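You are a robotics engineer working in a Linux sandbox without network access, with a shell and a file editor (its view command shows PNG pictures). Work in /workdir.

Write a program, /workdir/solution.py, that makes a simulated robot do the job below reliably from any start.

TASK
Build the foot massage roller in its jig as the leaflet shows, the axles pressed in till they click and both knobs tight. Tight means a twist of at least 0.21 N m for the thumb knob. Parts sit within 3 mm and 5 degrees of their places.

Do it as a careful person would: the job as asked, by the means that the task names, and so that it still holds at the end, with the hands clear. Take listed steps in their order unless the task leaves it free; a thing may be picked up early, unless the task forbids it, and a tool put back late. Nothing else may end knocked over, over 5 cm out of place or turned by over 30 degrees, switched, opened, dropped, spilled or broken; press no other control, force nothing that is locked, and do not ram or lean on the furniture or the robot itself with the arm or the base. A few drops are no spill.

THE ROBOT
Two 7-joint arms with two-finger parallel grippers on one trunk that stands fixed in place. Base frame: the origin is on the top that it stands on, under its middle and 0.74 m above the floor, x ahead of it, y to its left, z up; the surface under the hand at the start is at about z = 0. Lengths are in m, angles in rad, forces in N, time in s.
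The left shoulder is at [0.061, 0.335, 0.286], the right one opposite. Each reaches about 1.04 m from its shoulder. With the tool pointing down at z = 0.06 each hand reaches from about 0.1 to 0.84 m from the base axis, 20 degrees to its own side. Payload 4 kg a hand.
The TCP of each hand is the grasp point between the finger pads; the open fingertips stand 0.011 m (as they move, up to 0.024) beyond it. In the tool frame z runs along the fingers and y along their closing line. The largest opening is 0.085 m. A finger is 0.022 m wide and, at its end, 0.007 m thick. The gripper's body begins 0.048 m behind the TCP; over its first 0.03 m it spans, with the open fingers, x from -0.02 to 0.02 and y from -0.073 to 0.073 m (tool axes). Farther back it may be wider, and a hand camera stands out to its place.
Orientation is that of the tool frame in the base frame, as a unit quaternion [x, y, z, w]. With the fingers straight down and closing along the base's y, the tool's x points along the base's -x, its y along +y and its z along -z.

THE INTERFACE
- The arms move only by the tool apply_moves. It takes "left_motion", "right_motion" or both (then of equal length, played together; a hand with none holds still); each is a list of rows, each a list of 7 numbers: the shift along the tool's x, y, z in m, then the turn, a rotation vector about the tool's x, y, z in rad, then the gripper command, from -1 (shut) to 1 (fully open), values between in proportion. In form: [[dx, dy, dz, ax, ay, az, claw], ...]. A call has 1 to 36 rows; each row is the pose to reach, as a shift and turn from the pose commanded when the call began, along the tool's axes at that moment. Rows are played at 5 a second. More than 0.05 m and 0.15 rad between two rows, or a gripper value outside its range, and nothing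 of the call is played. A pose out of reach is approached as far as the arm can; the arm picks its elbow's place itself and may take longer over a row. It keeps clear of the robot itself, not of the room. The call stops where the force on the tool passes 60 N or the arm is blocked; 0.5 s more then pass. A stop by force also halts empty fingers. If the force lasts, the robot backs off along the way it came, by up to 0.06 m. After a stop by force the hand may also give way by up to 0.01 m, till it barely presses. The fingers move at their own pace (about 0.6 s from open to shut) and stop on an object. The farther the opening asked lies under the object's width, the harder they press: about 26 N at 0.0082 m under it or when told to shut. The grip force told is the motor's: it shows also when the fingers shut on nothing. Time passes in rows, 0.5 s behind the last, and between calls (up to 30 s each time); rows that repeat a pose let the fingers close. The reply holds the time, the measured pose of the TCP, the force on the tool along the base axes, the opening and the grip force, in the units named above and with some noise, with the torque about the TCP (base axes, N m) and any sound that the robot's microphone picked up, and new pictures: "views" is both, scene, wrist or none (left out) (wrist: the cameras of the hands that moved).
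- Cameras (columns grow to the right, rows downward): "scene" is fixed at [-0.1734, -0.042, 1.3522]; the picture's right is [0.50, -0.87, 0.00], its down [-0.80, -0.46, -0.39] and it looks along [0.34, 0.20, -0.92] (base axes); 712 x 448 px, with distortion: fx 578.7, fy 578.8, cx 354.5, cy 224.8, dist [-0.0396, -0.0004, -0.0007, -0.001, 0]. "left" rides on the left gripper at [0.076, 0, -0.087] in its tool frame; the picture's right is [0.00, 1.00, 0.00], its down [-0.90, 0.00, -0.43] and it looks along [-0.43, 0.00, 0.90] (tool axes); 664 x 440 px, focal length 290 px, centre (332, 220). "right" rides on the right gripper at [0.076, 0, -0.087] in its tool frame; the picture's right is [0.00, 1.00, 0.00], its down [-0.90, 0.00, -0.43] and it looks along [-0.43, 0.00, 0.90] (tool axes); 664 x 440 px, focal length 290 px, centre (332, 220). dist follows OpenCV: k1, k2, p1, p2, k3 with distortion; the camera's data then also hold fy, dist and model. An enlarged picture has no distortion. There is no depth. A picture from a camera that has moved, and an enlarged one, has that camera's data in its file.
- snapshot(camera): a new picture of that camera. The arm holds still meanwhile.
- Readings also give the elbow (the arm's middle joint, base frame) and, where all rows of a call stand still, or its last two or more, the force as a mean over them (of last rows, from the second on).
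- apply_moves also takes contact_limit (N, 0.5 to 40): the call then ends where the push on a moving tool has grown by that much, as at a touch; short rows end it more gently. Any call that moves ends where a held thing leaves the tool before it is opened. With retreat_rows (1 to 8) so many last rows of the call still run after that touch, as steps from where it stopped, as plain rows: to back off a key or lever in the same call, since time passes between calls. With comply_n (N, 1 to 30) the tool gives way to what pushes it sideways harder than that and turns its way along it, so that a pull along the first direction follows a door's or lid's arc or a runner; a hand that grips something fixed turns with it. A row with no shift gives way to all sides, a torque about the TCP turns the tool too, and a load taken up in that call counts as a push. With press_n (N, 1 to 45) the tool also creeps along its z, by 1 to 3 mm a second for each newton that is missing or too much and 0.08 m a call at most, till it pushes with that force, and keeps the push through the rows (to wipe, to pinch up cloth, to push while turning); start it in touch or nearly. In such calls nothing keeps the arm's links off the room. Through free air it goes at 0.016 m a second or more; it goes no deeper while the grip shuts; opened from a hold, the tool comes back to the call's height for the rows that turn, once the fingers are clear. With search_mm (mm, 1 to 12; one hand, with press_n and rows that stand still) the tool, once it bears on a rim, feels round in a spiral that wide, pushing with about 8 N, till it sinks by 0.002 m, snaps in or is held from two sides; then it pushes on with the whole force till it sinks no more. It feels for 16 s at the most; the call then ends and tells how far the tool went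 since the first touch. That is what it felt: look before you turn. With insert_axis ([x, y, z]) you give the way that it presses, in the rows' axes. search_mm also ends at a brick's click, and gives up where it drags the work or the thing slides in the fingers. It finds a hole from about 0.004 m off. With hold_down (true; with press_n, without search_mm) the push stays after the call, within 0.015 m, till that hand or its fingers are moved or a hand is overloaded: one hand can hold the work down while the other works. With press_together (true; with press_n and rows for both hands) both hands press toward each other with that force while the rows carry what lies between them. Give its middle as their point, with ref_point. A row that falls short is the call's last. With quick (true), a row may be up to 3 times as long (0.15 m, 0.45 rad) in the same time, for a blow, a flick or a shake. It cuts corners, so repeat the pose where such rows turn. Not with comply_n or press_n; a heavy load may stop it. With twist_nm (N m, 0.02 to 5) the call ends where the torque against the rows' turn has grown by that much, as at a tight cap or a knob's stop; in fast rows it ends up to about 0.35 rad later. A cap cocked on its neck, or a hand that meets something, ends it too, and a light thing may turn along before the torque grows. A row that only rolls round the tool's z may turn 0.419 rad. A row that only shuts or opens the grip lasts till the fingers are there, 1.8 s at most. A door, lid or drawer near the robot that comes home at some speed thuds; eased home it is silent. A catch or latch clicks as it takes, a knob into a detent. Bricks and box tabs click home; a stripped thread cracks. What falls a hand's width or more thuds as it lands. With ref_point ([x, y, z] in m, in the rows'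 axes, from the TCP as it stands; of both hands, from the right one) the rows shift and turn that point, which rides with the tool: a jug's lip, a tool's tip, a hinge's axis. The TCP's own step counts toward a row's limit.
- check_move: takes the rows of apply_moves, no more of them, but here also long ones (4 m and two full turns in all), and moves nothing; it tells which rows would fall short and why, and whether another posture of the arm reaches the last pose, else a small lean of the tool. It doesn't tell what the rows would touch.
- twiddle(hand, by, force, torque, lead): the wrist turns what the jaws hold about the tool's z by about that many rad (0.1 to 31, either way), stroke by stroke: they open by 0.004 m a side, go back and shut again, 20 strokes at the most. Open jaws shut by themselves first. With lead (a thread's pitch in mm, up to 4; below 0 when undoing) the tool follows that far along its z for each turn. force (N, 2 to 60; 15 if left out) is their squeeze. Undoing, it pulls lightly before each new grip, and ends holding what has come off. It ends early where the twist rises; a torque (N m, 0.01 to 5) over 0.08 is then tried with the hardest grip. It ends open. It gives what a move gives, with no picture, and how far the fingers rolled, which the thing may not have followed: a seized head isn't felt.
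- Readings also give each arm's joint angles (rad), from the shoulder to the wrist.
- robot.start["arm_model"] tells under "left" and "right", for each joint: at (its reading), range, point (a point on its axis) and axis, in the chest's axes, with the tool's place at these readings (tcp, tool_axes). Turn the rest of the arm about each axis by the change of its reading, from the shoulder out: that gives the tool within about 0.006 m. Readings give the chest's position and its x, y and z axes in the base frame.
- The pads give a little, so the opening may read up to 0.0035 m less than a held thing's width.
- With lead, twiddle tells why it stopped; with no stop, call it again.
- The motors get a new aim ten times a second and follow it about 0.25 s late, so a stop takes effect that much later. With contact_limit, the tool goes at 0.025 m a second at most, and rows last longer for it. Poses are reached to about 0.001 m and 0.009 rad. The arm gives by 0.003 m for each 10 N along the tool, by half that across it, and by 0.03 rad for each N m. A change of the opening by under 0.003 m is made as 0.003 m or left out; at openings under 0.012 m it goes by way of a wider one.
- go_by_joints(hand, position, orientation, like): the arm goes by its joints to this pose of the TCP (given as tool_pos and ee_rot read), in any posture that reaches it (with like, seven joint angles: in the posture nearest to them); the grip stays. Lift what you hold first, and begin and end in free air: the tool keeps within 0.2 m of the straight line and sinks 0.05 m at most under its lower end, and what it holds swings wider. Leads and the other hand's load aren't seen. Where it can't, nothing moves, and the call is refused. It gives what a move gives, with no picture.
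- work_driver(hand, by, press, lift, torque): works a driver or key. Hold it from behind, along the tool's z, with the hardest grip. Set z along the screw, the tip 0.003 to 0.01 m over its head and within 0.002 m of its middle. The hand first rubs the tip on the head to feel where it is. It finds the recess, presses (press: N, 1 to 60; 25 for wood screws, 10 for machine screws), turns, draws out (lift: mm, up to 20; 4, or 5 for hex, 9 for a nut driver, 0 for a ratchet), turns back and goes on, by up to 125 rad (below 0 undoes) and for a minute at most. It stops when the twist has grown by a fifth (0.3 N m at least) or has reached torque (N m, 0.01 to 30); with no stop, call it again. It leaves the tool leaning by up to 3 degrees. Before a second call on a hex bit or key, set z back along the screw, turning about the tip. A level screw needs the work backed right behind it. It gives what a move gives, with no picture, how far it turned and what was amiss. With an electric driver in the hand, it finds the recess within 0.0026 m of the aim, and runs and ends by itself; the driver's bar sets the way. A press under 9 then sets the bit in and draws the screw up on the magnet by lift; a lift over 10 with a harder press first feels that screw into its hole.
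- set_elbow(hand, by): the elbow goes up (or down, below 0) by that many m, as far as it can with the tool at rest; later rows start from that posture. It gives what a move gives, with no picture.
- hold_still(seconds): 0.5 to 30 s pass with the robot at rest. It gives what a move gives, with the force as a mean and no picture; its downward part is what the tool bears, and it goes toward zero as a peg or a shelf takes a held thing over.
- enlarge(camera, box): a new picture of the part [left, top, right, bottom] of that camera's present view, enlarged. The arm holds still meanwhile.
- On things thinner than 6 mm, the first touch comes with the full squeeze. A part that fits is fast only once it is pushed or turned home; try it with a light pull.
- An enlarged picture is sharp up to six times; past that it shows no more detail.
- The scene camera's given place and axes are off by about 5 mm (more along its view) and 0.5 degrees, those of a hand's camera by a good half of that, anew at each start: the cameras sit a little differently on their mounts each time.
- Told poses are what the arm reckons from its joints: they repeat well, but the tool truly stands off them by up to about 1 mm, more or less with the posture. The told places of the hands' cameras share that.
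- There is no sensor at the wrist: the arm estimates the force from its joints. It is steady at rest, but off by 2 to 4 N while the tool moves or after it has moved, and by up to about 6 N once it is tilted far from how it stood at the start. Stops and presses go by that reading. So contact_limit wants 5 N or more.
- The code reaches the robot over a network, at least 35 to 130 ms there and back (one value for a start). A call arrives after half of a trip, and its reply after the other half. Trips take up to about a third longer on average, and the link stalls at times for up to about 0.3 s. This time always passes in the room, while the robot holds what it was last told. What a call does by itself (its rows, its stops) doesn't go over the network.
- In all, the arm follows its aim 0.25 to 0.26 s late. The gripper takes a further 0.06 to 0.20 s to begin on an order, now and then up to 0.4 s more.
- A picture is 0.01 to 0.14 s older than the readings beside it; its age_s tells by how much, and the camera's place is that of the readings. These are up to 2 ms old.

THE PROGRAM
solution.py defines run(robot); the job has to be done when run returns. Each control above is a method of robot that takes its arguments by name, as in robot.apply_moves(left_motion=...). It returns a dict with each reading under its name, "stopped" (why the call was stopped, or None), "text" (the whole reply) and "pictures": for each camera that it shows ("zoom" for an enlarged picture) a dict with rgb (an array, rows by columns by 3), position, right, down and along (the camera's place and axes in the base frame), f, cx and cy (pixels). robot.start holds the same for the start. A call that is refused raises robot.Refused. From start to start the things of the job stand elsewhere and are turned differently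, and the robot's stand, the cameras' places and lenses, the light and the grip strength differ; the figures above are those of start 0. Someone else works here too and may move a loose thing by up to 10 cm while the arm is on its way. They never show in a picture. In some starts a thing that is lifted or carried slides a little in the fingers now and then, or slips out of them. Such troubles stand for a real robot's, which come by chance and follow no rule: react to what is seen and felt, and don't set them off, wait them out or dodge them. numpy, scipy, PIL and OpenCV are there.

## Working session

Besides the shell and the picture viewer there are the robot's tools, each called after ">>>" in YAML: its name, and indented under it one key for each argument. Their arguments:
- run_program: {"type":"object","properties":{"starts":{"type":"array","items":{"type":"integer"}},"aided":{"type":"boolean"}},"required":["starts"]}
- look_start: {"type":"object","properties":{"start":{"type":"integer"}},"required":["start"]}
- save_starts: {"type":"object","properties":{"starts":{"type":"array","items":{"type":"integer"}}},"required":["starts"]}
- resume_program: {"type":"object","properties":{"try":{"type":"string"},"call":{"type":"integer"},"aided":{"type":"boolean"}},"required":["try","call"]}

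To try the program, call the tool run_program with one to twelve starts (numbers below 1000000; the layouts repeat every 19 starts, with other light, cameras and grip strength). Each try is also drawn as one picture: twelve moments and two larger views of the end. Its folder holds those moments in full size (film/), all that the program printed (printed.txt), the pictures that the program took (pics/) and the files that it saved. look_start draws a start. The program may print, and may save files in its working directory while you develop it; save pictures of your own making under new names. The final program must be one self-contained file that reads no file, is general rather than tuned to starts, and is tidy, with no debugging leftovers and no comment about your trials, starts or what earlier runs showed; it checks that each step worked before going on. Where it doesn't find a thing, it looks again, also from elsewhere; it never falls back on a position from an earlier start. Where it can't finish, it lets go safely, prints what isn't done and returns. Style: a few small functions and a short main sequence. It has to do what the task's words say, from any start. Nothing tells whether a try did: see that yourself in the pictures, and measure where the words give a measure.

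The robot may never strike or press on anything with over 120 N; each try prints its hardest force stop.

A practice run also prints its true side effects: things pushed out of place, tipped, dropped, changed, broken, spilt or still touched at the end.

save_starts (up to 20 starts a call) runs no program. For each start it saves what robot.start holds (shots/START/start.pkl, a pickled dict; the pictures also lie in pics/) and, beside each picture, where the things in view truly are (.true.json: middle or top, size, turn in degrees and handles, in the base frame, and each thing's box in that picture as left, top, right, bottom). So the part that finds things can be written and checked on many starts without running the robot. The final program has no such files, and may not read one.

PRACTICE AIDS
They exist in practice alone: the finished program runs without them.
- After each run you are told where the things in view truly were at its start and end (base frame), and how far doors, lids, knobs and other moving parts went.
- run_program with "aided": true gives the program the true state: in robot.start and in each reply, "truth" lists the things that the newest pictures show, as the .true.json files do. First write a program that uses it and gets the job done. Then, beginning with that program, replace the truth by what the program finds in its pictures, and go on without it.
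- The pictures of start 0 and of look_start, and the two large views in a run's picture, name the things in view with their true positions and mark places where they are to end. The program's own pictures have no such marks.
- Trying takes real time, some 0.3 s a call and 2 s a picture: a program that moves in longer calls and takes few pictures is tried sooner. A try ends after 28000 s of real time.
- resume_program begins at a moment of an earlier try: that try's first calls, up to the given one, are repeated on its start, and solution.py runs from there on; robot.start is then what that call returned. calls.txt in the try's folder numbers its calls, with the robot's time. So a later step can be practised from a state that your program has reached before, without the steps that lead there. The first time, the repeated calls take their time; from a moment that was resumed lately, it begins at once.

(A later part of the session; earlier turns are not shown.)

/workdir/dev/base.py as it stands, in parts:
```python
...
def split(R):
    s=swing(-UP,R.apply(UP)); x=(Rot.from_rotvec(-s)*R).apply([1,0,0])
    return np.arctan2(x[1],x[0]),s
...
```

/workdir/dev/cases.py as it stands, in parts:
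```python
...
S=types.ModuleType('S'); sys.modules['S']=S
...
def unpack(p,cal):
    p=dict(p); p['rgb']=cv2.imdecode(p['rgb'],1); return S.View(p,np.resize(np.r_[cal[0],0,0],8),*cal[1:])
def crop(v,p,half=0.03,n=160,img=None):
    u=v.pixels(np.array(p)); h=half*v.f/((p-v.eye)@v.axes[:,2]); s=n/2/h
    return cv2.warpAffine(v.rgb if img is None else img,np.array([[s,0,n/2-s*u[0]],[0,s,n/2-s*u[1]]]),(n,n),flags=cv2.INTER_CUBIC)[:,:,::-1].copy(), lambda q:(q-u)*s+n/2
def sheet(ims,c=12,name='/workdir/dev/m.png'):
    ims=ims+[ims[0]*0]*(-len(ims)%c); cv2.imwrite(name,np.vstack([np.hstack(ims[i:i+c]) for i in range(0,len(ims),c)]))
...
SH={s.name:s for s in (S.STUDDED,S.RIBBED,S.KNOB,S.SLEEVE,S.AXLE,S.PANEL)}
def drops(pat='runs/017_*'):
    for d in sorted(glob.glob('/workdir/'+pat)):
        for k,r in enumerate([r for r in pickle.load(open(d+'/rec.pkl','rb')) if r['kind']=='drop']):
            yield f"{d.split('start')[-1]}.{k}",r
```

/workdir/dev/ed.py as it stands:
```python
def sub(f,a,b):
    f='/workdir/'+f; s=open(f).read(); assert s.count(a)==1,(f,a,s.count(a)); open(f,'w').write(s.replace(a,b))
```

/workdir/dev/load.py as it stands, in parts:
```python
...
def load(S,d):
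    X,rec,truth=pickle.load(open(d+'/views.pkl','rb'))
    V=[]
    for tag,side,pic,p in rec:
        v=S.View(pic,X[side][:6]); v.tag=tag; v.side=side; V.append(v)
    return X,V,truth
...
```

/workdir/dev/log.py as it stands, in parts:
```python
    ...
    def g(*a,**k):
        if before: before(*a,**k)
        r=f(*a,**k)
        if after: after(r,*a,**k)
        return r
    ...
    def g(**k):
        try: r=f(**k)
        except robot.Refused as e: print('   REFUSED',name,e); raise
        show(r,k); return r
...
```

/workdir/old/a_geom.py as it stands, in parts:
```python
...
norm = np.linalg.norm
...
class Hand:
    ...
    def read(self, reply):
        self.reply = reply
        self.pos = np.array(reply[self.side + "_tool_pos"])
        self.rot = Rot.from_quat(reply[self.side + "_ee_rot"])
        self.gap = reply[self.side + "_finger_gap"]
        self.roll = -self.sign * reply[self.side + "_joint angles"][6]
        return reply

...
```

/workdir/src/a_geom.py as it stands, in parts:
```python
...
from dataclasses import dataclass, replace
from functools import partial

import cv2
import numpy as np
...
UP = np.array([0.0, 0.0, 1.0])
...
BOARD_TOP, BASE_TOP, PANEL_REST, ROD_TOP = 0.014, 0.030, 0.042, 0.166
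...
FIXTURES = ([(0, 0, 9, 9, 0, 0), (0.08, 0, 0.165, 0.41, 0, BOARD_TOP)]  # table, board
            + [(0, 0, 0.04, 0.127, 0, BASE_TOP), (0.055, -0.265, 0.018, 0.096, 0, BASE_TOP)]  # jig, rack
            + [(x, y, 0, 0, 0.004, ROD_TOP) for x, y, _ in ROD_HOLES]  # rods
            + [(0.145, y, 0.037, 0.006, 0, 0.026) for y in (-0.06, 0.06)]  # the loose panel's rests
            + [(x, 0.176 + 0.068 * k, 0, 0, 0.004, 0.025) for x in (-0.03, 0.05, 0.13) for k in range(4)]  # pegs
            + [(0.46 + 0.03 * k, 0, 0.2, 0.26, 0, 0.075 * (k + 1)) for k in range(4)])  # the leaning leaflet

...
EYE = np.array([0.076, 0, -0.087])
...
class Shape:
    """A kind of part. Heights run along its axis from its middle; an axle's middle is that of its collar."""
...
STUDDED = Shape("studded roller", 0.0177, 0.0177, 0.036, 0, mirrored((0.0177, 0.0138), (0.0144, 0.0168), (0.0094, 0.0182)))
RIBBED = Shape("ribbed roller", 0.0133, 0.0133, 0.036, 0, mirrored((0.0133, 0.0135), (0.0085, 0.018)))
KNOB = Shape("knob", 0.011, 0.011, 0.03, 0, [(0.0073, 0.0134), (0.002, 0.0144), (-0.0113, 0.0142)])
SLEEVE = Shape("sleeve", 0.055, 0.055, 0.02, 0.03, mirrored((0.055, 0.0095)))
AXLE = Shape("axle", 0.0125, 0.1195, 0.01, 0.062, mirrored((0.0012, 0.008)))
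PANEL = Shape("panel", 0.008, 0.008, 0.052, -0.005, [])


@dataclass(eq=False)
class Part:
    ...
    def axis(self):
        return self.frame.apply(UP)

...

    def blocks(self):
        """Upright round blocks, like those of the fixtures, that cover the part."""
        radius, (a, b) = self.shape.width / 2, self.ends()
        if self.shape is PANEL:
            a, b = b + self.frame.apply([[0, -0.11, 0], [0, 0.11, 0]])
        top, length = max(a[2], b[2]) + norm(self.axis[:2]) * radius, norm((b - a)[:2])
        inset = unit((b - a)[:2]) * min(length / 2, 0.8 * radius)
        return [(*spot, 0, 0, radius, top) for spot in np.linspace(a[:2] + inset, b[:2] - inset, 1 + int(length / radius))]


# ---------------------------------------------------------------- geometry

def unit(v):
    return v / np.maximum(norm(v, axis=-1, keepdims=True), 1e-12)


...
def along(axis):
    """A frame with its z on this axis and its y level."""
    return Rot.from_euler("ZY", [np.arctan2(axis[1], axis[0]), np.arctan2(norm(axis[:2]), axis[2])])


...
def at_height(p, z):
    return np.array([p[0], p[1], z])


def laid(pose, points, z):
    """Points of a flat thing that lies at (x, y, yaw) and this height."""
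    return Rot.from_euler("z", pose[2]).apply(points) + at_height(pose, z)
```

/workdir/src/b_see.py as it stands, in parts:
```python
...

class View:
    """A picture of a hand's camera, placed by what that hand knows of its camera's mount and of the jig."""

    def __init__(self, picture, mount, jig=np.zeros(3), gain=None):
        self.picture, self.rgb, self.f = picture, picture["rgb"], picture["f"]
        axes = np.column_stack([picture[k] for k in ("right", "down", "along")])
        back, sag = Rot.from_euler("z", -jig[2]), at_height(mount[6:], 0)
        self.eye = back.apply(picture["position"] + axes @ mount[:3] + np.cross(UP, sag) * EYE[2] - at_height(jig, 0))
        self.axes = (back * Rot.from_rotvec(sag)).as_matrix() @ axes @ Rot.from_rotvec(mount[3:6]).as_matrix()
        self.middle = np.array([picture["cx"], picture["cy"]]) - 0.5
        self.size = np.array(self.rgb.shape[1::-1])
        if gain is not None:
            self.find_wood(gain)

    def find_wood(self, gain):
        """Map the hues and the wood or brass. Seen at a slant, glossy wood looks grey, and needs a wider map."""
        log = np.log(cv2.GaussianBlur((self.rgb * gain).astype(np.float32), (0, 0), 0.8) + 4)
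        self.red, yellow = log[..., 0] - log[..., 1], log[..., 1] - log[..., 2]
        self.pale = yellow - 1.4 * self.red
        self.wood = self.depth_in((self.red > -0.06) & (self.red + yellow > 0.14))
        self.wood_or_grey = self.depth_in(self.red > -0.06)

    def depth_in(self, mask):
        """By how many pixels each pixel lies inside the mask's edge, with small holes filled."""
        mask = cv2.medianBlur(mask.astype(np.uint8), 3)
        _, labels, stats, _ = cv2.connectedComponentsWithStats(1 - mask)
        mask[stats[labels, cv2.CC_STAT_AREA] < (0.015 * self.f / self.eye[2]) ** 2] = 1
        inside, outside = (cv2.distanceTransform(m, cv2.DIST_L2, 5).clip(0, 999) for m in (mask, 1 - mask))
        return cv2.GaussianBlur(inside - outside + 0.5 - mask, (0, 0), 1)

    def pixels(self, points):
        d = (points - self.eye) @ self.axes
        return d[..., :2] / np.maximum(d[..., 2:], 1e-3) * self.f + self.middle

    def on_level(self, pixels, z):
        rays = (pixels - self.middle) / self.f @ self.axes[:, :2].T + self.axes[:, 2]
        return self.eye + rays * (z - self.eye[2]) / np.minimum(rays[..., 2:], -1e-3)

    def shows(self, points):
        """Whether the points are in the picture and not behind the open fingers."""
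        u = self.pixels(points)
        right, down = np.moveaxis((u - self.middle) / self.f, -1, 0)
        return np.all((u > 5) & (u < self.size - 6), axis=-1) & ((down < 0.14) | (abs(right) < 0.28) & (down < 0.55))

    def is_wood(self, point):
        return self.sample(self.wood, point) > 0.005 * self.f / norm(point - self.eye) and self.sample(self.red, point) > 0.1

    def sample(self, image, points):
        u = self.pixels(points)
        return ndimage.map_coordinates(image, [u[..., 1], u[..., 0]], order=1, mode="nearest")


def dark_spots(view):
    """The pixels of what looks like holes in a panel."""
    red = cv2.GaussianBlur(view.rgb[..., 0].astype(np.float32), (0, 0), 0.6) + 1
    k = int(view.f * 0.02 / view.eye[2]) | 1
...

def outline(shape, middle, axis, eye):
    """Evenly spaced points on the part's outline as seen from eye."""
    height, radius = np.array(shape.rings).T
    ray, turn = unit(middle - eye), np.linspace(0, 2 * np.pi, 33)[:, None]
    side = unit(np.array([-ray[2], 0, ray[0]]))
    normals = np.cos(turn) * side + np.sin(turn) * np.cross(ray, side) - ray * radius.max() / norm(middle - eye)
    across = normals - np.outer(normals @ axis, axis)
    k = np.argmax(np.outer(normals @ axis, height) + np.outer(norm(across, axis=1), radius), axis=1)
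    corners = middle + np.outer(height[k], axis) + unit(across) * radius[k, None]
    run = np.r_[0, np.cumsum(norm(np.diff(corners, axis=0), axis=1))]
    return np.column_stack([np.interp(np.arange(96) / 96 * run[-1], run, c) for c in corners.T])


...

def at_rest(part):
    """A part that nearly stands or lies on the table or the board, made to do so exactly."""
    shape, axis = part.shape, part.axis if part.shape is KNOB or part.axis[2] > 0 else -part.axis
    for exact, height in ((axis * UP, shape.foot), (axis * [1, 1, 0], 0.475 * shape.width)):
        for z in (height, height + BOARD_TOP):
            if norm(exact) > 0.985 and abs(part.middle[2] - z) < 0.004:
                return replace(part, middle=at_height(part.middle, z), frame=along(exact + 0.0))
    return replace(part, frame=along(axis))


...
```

View /workdir/dev/m.png

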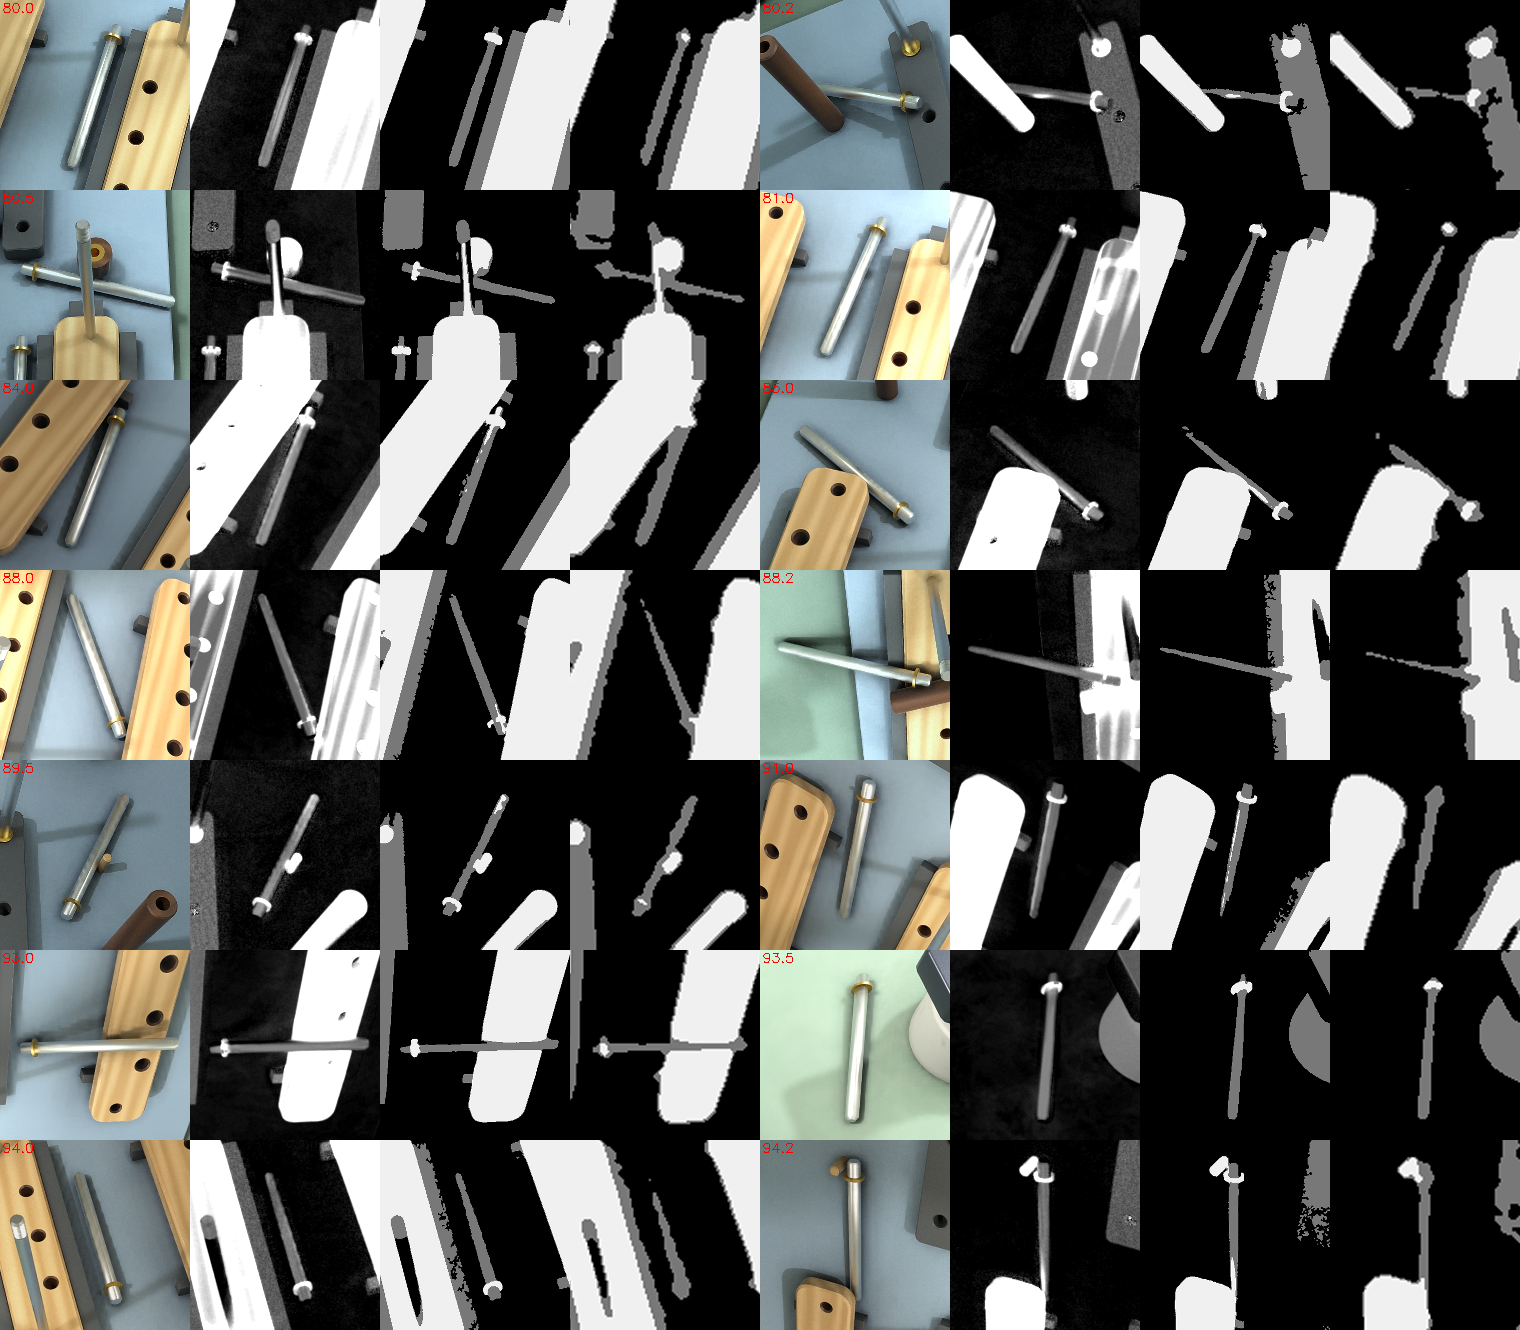

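```bash
cd /workdir/dev; cat > t18.py <<'E'
from cases import *
ims=[]
for n,r in drops():
    if r['shape'] not in ('axle','panel') and r['it']:
        v=unpack(r['zoom'][1],r['cal']); c=r['it']['c']; g=lambda a: np.repeat(np.clip(a,0,255).astype(np.uint8)[...,None],3,2)
        h=0.07 if r['shape']=='sleeve' else 0.04
        im,_=crop(v,c,h,130); cv2.putText(im,n,(2,12),0,0.45,(0,0,255),1); ims.append(im)
        ims.append(crop(v,c,h,130,g((v.wood_or_grey>0)*40+(v.wood>0)*(70+130*(v.pale>0.05))))[0])
sheet(ims,12)
E
python t18.py
```

```text
(no output)
```

View /workdir/dev/m.png

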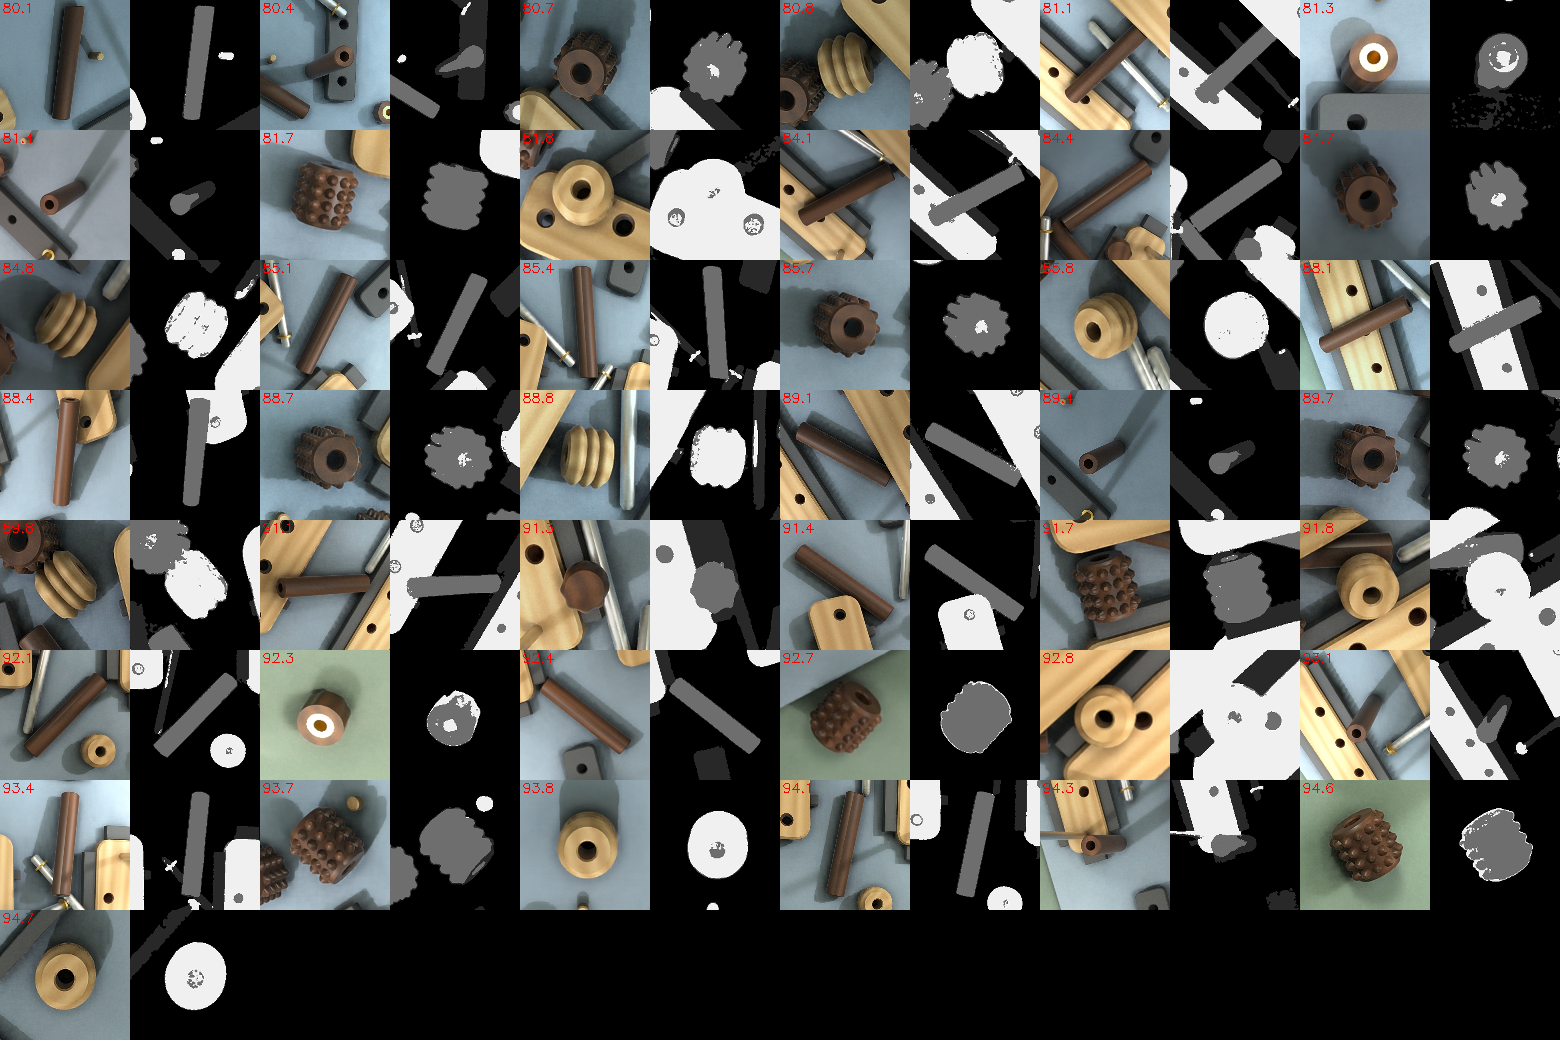

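```bash
cd /workdir; cp -r src old/src_016; cd dev; cat t14.py | head -40; python - <<'E'
from ed import sub
f='src/a_geom.py'
sub(f,"""            + [(0.46 + 0.03""","""            + [(0.14, y, 0, 0, 0.004, 0.03) for y in (-0.22, -0.3)]
            + [(0.46 + 0.03""")
sub(f,"""PANEL = Shape("panel", 0.008, 0.008, 0.052, -0.005, [])
""","""PANEL = Shape("panel", 0.008, 0.008, 0.052, -0.005, [])
PANEL_LENGTH, SHAFT = 0.226, [(-0.0125, 0.004), (0.118, 0.004)]
""")
sub(f,"""    def blocks(self):""","""    def corners(self):
        x = self.shape.width / 2 + 0.003 * (self.shape is not PANEL)
        y = PANEL_LENGTH / 2 if self.shape is PANEL else x
        return self.middle + self.frame.apply(list(product((-x, x), (-y, y), (-self.shape.foot, self.shape.top))))

    def blocks(self):""")
sub(f,"from functools import partial\n","from functools import partial\nfrom itertools import product\n")
s=open('/workdir/src/b_see.py').read()
a=s.index('class View:'); b=s.index('    def pixels(self')
s=s[:a]+'''class View:
    """A picture of a hand's camera, placed by what that hand knows of its camera's mount and of the jig."""

    def __init__(self, picture, mount, jig=np.zeros(3), gain=None, known=()):
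        self.picture, self.rgb, self.f, self.known = picture, picture["rgb"], picture["f"], known
        axes = np.column_stack([picture[k] for k in ("right", "down", "along")])
        back, sag = Rot.from_euler("z", -jig[2]), at_height(mount[6:], 0)
        self.eye = back.apply(picture["position"] + axes @ mount[:3] + np.cross(UP, sag) * EYE[2] - at_height(jig, 0))
        self.axes = (back * Rot.from_rotvec(sag)).as_matrix() @ axes @ Rot.from_rotvec(mount[3:6]).as_matrix()
        self.middle = np.array([picture["cx"], picture["cy"]]) - 0.5
        self.size = np.array(self.rgb.shape[1::-1])
        if gain is not None:
            self.sort_colours(gain)

    def sort_colours(self, gain):
        """Map the wood or brass and the steel. Seen at a slant, glossy wood looks grey, and needs a wider map."""
        log = np.log(cv2.GaussianBlur((self.rgb * gain).astype(np.float32), (0, 0), 0.8) + 4)
        self.red, yellow = log[..., 0] - log[..., 1], log[..., 1] - log[..., 2]
        self.pale = yellow - 1.4 * self.red
        wood = (self.red > -0.06) & (self.red + yellow > 0.14)
        grey = (self.red > -0.085) & ~wood
        self.explained = self.explain(grey, wood & (self.pale > 0.03), wood | grey)
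        self.wood, self.glossy, self.steel = (self.depth_in(mask) for mask in (wood, self.red > -0.06, grey))

    def explain(self, grey, pale, anything):
        """The pixels that have the colour of a fixture or of a known part that should be there."""
        covers = np.zeros((3, *grey.shape), np.uint8)
        for x, y, half_x, half_y, radius, top in FIXTURES[2:]:
            x, y = x + np.array([-1, 1]) * (half_x + radius), y + np.array([-1, 1]) * (half_y + radius)
            self.paint(covers[0], np.array(list(product(x, y, (BOARD_TOP, top)))), 1)
        for part in sorted([BASE, *self.known], key=lambda part: part.middle[2]):
            for cover in covers if part.shape is PANEL else []:
                self.paint(cover, part.corners(), 0)
            self.paint(covers[1 if part.pale or part.shape is PANEL else 2], part.corners(), 1)
        return self.filled(cv2.dilate((covers & [grey, pale, anything]).max(0), np.ones((3, 3))))

    def paint(self, image, corners, value):
        cv2.fillConvexPoly(image, cv2.convexHull(self.pixels(corners).round().astype(np.int32)), value)

    def filled(self, mask):
        mask = cv2.medianBlur(mask.astype(np.uint8), 3)
        _, labels, stats, _ = cv2.connectedComponentsWithStats(1 - mask)
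        return mask | (stats[labels, cv2.CC_STAT_AREA] < (0.015 * self.f / self.eye[2]) ** 2)

    def depth_in(self, mask):
        """By how many pixels each pixel lies inside the mask's edge; zero where the picture is explained."""
        mask = self.filled(mask)
        inside, outside = (cv2.distanceTransform(m & ~self.explained, cv2.DIST_L2, 5).clip(0.5, 999) for m in (mask, 1 - mask))
        return cv2.GaussianBlur(inside - outside, (0, 0), 1)

'''+s[b:]
s=s.replace('''    def sample(self, image, points):
        u = self.pixels(points)
        return ndimage.map_coordinates(image, [u[..., 1], u[..., 0]], order=1, mode="nearest")
''','''    def sample(self, image, points):
        u = self.pixels(points)
        return ndimage.map_coordinates(image, [u[..., 1], u[..., 0]], order=1, mode="nearest")

    def inside(self, stuff, points):
        """By how many mm the points lie inside the named map."""
        return self.sample(getattr(self, stuff), points) * 1000 * ((points - self.eye) @ self.axes[:, 2]) / self.f
''')
a=s.index('def outline(shape'); b=s.index('def at_rest(')
s=s[:a]+'''def outline(rings, middle, axis, eye):
    """Evenly spaced points on the outline of a round thing as seen from eye."""
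    height, radius = np.array(rings).T
    ray, turn = unit(middle - eye), np.linspace(0, 2 * np.pi, 33)[:, None]
    side = unit(np.array([-ray[2], 0, ray[0]]))
    normals = np.cos(turn) * side + np.sin(turn) * np.cross(ray, side) - ray * radius.max() / norm(middle - eye)
    across = normals - np.outer(normals @ axis, axis)
    k = np.argmax(np.outer(normals @ axis, height) + np.outer(norm(across, axis=1), radius), axis=1)
    corners = middle + np.outer(height[k], axis) + unit(across) * radius[k, None]
    run = np.r_[0, np.cumsum(norm(np.diff(corners, axis=0), axis=1))]
    return np.column_stack([np.interp(np.arange(96) / 96 * run[-1], run, c) for c in corners.T])


def outlines(views, part, middle, axis):
    """For each view and piece of the part, the map that shows it and its outline. A standing shaft only mirrors the board."""
    pieces = [("glossy" if part.shape is SLEEVE else "wood", part.shape.rings)]
    pieces += [("steel", SHAFT)] if part.shape is AXLE and part.axis[2] < 0.9 else []
    return [(view, stuff, outline(rings, middle, axis, view.eye)) for view in views for stuff, rings in pieces]


def fit_outline(views, part, freedoms=np.eye(6)):
    """Move the part till its outline lies on the edge in the views. A freedom is a shift of its middle and of its axis."""
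    start, moves = np.r_[part.middle, part.axis], freedoms * np.repeat([0.001, 0.001 / max(part.shape.top, 0.02)], 3)

    def misses(x):
        pose = start + x @ moves
        return np.hstack([view.inside(stuff, rim) for view, stuff, rim in outlines(views, part, pose[:3], unit(pose[3:]))])

    x, steps = np.zeros(len(moves)), np.eye(len(moves))
    for scale in (8, 6, 4, 3, 2, 2, 2, 2):
        miss = misses(x)
        slope = np.column_stack([misses(x + 0.3 * step) - miss for step in steps]) / 0.3
        weighted = slope.T / (1 + (miss / scale) ** 2) ** 2
        x -= np.linalg.solve(weighted @ slope + 0.5 * steps, weighted @ miss)
    pose = start + x @ moves
    return replace(part, middle=pose[:3], frame=along(pose[3:]))


def carve(views, centre, stuff, z):
    """A grid at this height round centre, and where on it the views agree on something new that lies on the table."""
    steps = np.arange(-0.28, 0.28, 0.002)
    grid = centre + np.stack(np.meshgrid(steps, steps, z, indexing="ij"), -1)[:, :, 0]
    sight = np.array([view.shows(grid) & (view.sample(view.explained, grid) == 0) for view in views])
    found = np.array([view.inside(stuff, grid) > -3 for view in views]) & sight
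    ground = np.any([view.sample(view.red, grid) < -0.08 for view in views] & sight & ~found, axis=0)
    return grid, (found.sum(0) >= np.maximum(2, 0.5 * sight.sum(0))) & ~ground, ndimage.uniform_filter(1.0 * ground, 35) > 0.25


def wood_spots(views, centre):
    """The places near centre where something wooden stands out from the table, the low fixtures or the top panel."""
    spots = []
    for z in (0.019, 0.047, 0.167):
        grid, solid, on_table = carve(views, centre, "wood", z)
        thick = ndimage.gaussian_filter(ndimage.distance_transform_edt(solid), 1) * 0.002
        for spot in grid[(thick == ndimage.maximum_filter(thick, 11)) & (thick > 0.0055) & on_table]:
            if np.all(abs(spot - centre) < [0.21, 0.17, 1]) and all(norm((spot - other)[:2]) > 0.02 for other in spots):
                spots.append(spot)
    return spots


def misfit(views, part):
    """How badly the part explains the views, in about mm of outline."""
    rims = outlines(views, part, part.middle, part.axis)
    miss = np.array([view.inside(stuff, rim) for view, stuff, rim in rims])
    free = np.array([view.sample(view.explained, rim - 0.15 * (rim - rim.mean(0))) == 0 for view, _, rim in rims])
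    cost, on_edge = np.where(free, abs(miss.clip(-3, 2)), 1).mean(), free & (abs(miss) < 2.5)
    if on_edge.mean() < 0.3 or part.middle[2] < 0:
        return np.inf
    if part.shape is not STUDDED:
        ripple = np.median(abs(miss - ndimage.gaussian_filter1d(miss, 2, mode="wrap"))[on_edge])
        cost += 3 * max(ripple - 0.15, 0)
    if part.shape is KNOB:
        insert = part.middle + part.frame.apply([[x, y, -KNOB.foot] for x in (-0.004, 0.004) for y in (-0.004, 0.004)])
        for view in views:
            facing = unit(part.middle - view.eye) @ part.axis > 0.3
            brass = np.mean(view.sample(view.pale, insert if facing else face(view, part)) > 0.25)
            cost += (1 - brass if facing else min(4 * brass, 1)) / len(views)
    return cost


def face(view, part):
    """Points that the view sees well inside the part's outline."""
    rim = outline(part.shape.rings, part.middle, part.axis, view.eye)
    return part.middle + (rim - part.middle) * np.resize([0.3, 0.55, 0.8], (len(rim), 1))


def guesses_at(spot):
    axes = [UP, -UP] + [laid([0, 0, turn], [1, 0, 0], 0) for turn in np.arange(8) * np.pi / 4]
    return [Part(AXLE, at_height(spot, BASE_TOP))] + [
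        Part(shape, spot + ((shape.foot if axis[2] else shape.width / 2) - 0.011) * UP, along(axis))
        for shape, ways in ((STUDDED, axes[1:6]), (RIBBED, axes[1:6]), (SLEEVE, axes[:1]), (KNOB, axes)) for axis in ways]


def identify(views, guesses):
    """The part that these close views show, or None."""
    part = min((fit_outline(views, guess) for guess in guesses), key=lambda fit: misfit(views, fit))
    if misfit(views, part) > 1.35:
        return None
    part.pale = part.shape in (STUDDED, RIBBED) and np.median([v.sample(v.pale, face(v, part)) for v in views]) > 0.03
    return replace(part, frame=along(UP)) if part.shape is AXLE and part.axis[2] > 0.9 else at_rest(part)


'''+s[b:]
open('/workdir/src/b_see.py','w').write(s)
sub('src/a_geom.py',"""

# ---------------------------------------------------------------- geometry""","""

BASE = Part(PANEL, (BASE_TOP - PANEL.top) * UP)


# ---------------------------------------------------------------- geometry""")
E
cat >> cases.py <<'E'
def view(p,r,known):
    p=dict(p); p['rgb']=cv2.imdecode(p['rgb'],1); return S.View(p,*r['cal'],known)
def loose(r): return [S.Part(SH[n],m,S.Rot.from_quat(q),p) for n,m,q,p in r['loose']]
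E
cat > t19.py <<'E'
from cases import *
ims=[]
for n,r in drops():
    if n in sys.argv[1:]:
        for p in (r['wide'][1],r['zoom'][0]):
            v=view(p,r,loose(r)); im=v.rgb[:,:,::-1].copy()//2; im[v.explained>0]=(0,0,0); im[v.wood>0]=(0,128,255); im[v.steel>0]=(255,255,255); ims.append(im)
sheet(ims,2)
E
python t19.py 80.0 88.0 85.0
```

```text
from cases import *
SH={s.name:s for s in (S.STUDDED,S.RIBBED,S.KNOB,S.SLEEVE,S.AXLE,S.PANEL)}
rows={}
for d in sorted(glob.glob('/workdir/runs/%s_*'%sys.argv[1])):
    R=pickle.load(open(d+'/rec.pkl','rb')); L=[]
    for a,b in zip(R,R[1:]):
        if a['kind']=='again' and b['kind']=='hand' and b['truth'] and a['shape']!='panel':
            v=unpack(a['wide'],a['cal']); p=S.Part(SH[a['shape']],a['middle'],S.along(a['axis'])); s=S.fit_outline([v],p,np.eye(6)[:2])
            x=S.unit(S.Rot.from_quat(b['quat']).apply([1,0,0])*[1,1,0]); c=b['truth']['c']
            e=[(p.middle-c)@x*1000,(s.middle-c)@x*1000]; rows.setdefault(a['shape'],[]).append(e); L.append(e)
    print(d[-2:],np.array(L).T.round(1))
for k,E in rows.items():
    E=np.array(E); E=np.c_[E,E.mean(1)]; print(k,len(E),E.mean(0).round(2),E.std(0).round(2),abs(E).max(0).round(1))
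```

View /workdir/dev/m.png

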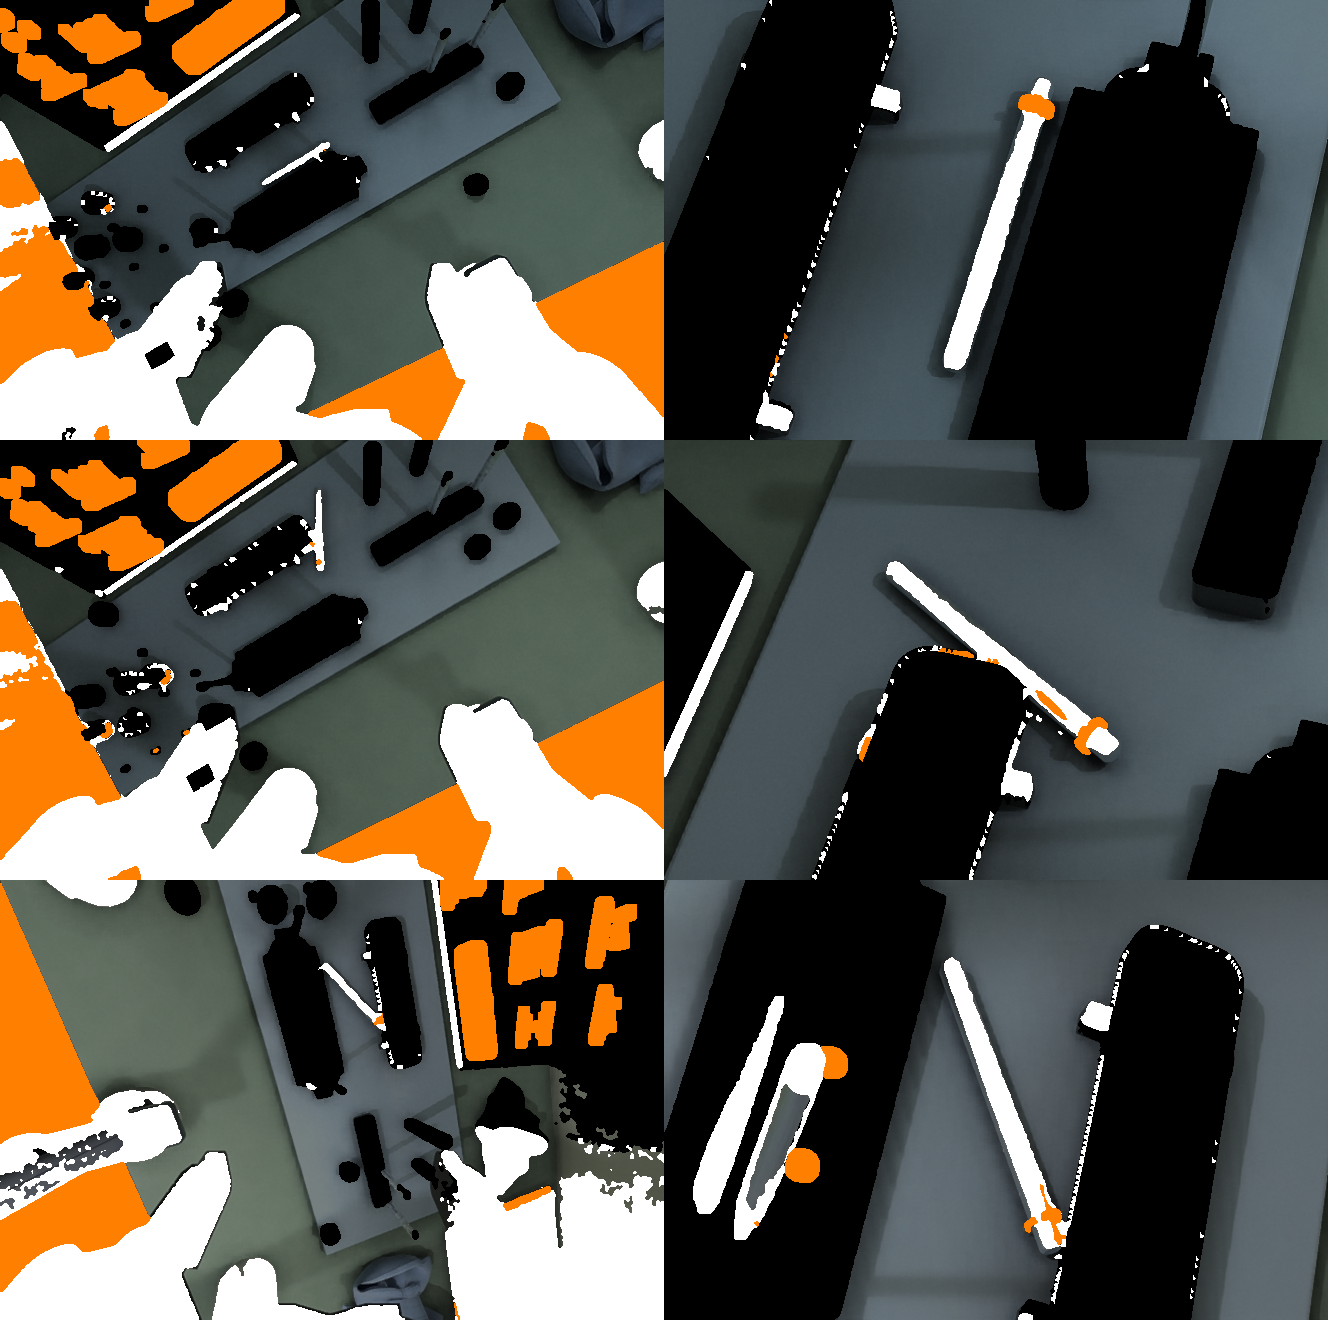

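```bash
cd /workdir/dev; cat > t20.py <<'E'
from cases import *
import json
cal=[np.array(l[l.index('[')+1:l.index(']')].split(),float)/1000 for l in open('/workdir/keep/016_60/cal.txt')][1]
ims=[]
def ortho(v,z,x0,x1,y0,y1,s=2500):
    X,Y=np.meshgrid(np.arange(x1,x0,-1/s),np.arange(y1,y0,-1/s),indexing='ij'); u=v.pixels(np.stack([X,Y,X*0+z],-1)).astype(np.float32)
    im=cv2.remap(v.rgb[:,:,::-1],u[...,0],u[...,1],cv2.INTER_CUBIC)
    for x,y,hx,hy,r,t in S.FIXTURES[1:]:
        cv2.rectangle(im,(int((y1-y-hy-r)*s),int((x1-x-hx-r)*s)),(int((y1-y+hy+r)*s),int((x1-x+hx+r)*s)),(0,0,255),1)
    return im
p=json.load(open('/workdir/keep/016_60/542_left.json')); p['rgb']=cv2.imread('/workdir/keep/016_60/542_left.png')[:,:,::-1]; p={k:np.array(v) for k,v in p.items()}
ims.append(ortho(S.View(p,cal[:8],cal[8:11]),0.026,-0.1,0.26,-0.15,0.15))
r=dict(drops())['88.5']; ims.append(ortho(unpack(r['wide'][2],r['cal']),0.03,-0.1,0.26,-0.43,-0.13)[:ims[0].shape[0],:ims[0].shape[1]])
cv2.imwrite('m.png',np.hstack(ims))
E
python t20.py
```

```text
(no output)
```

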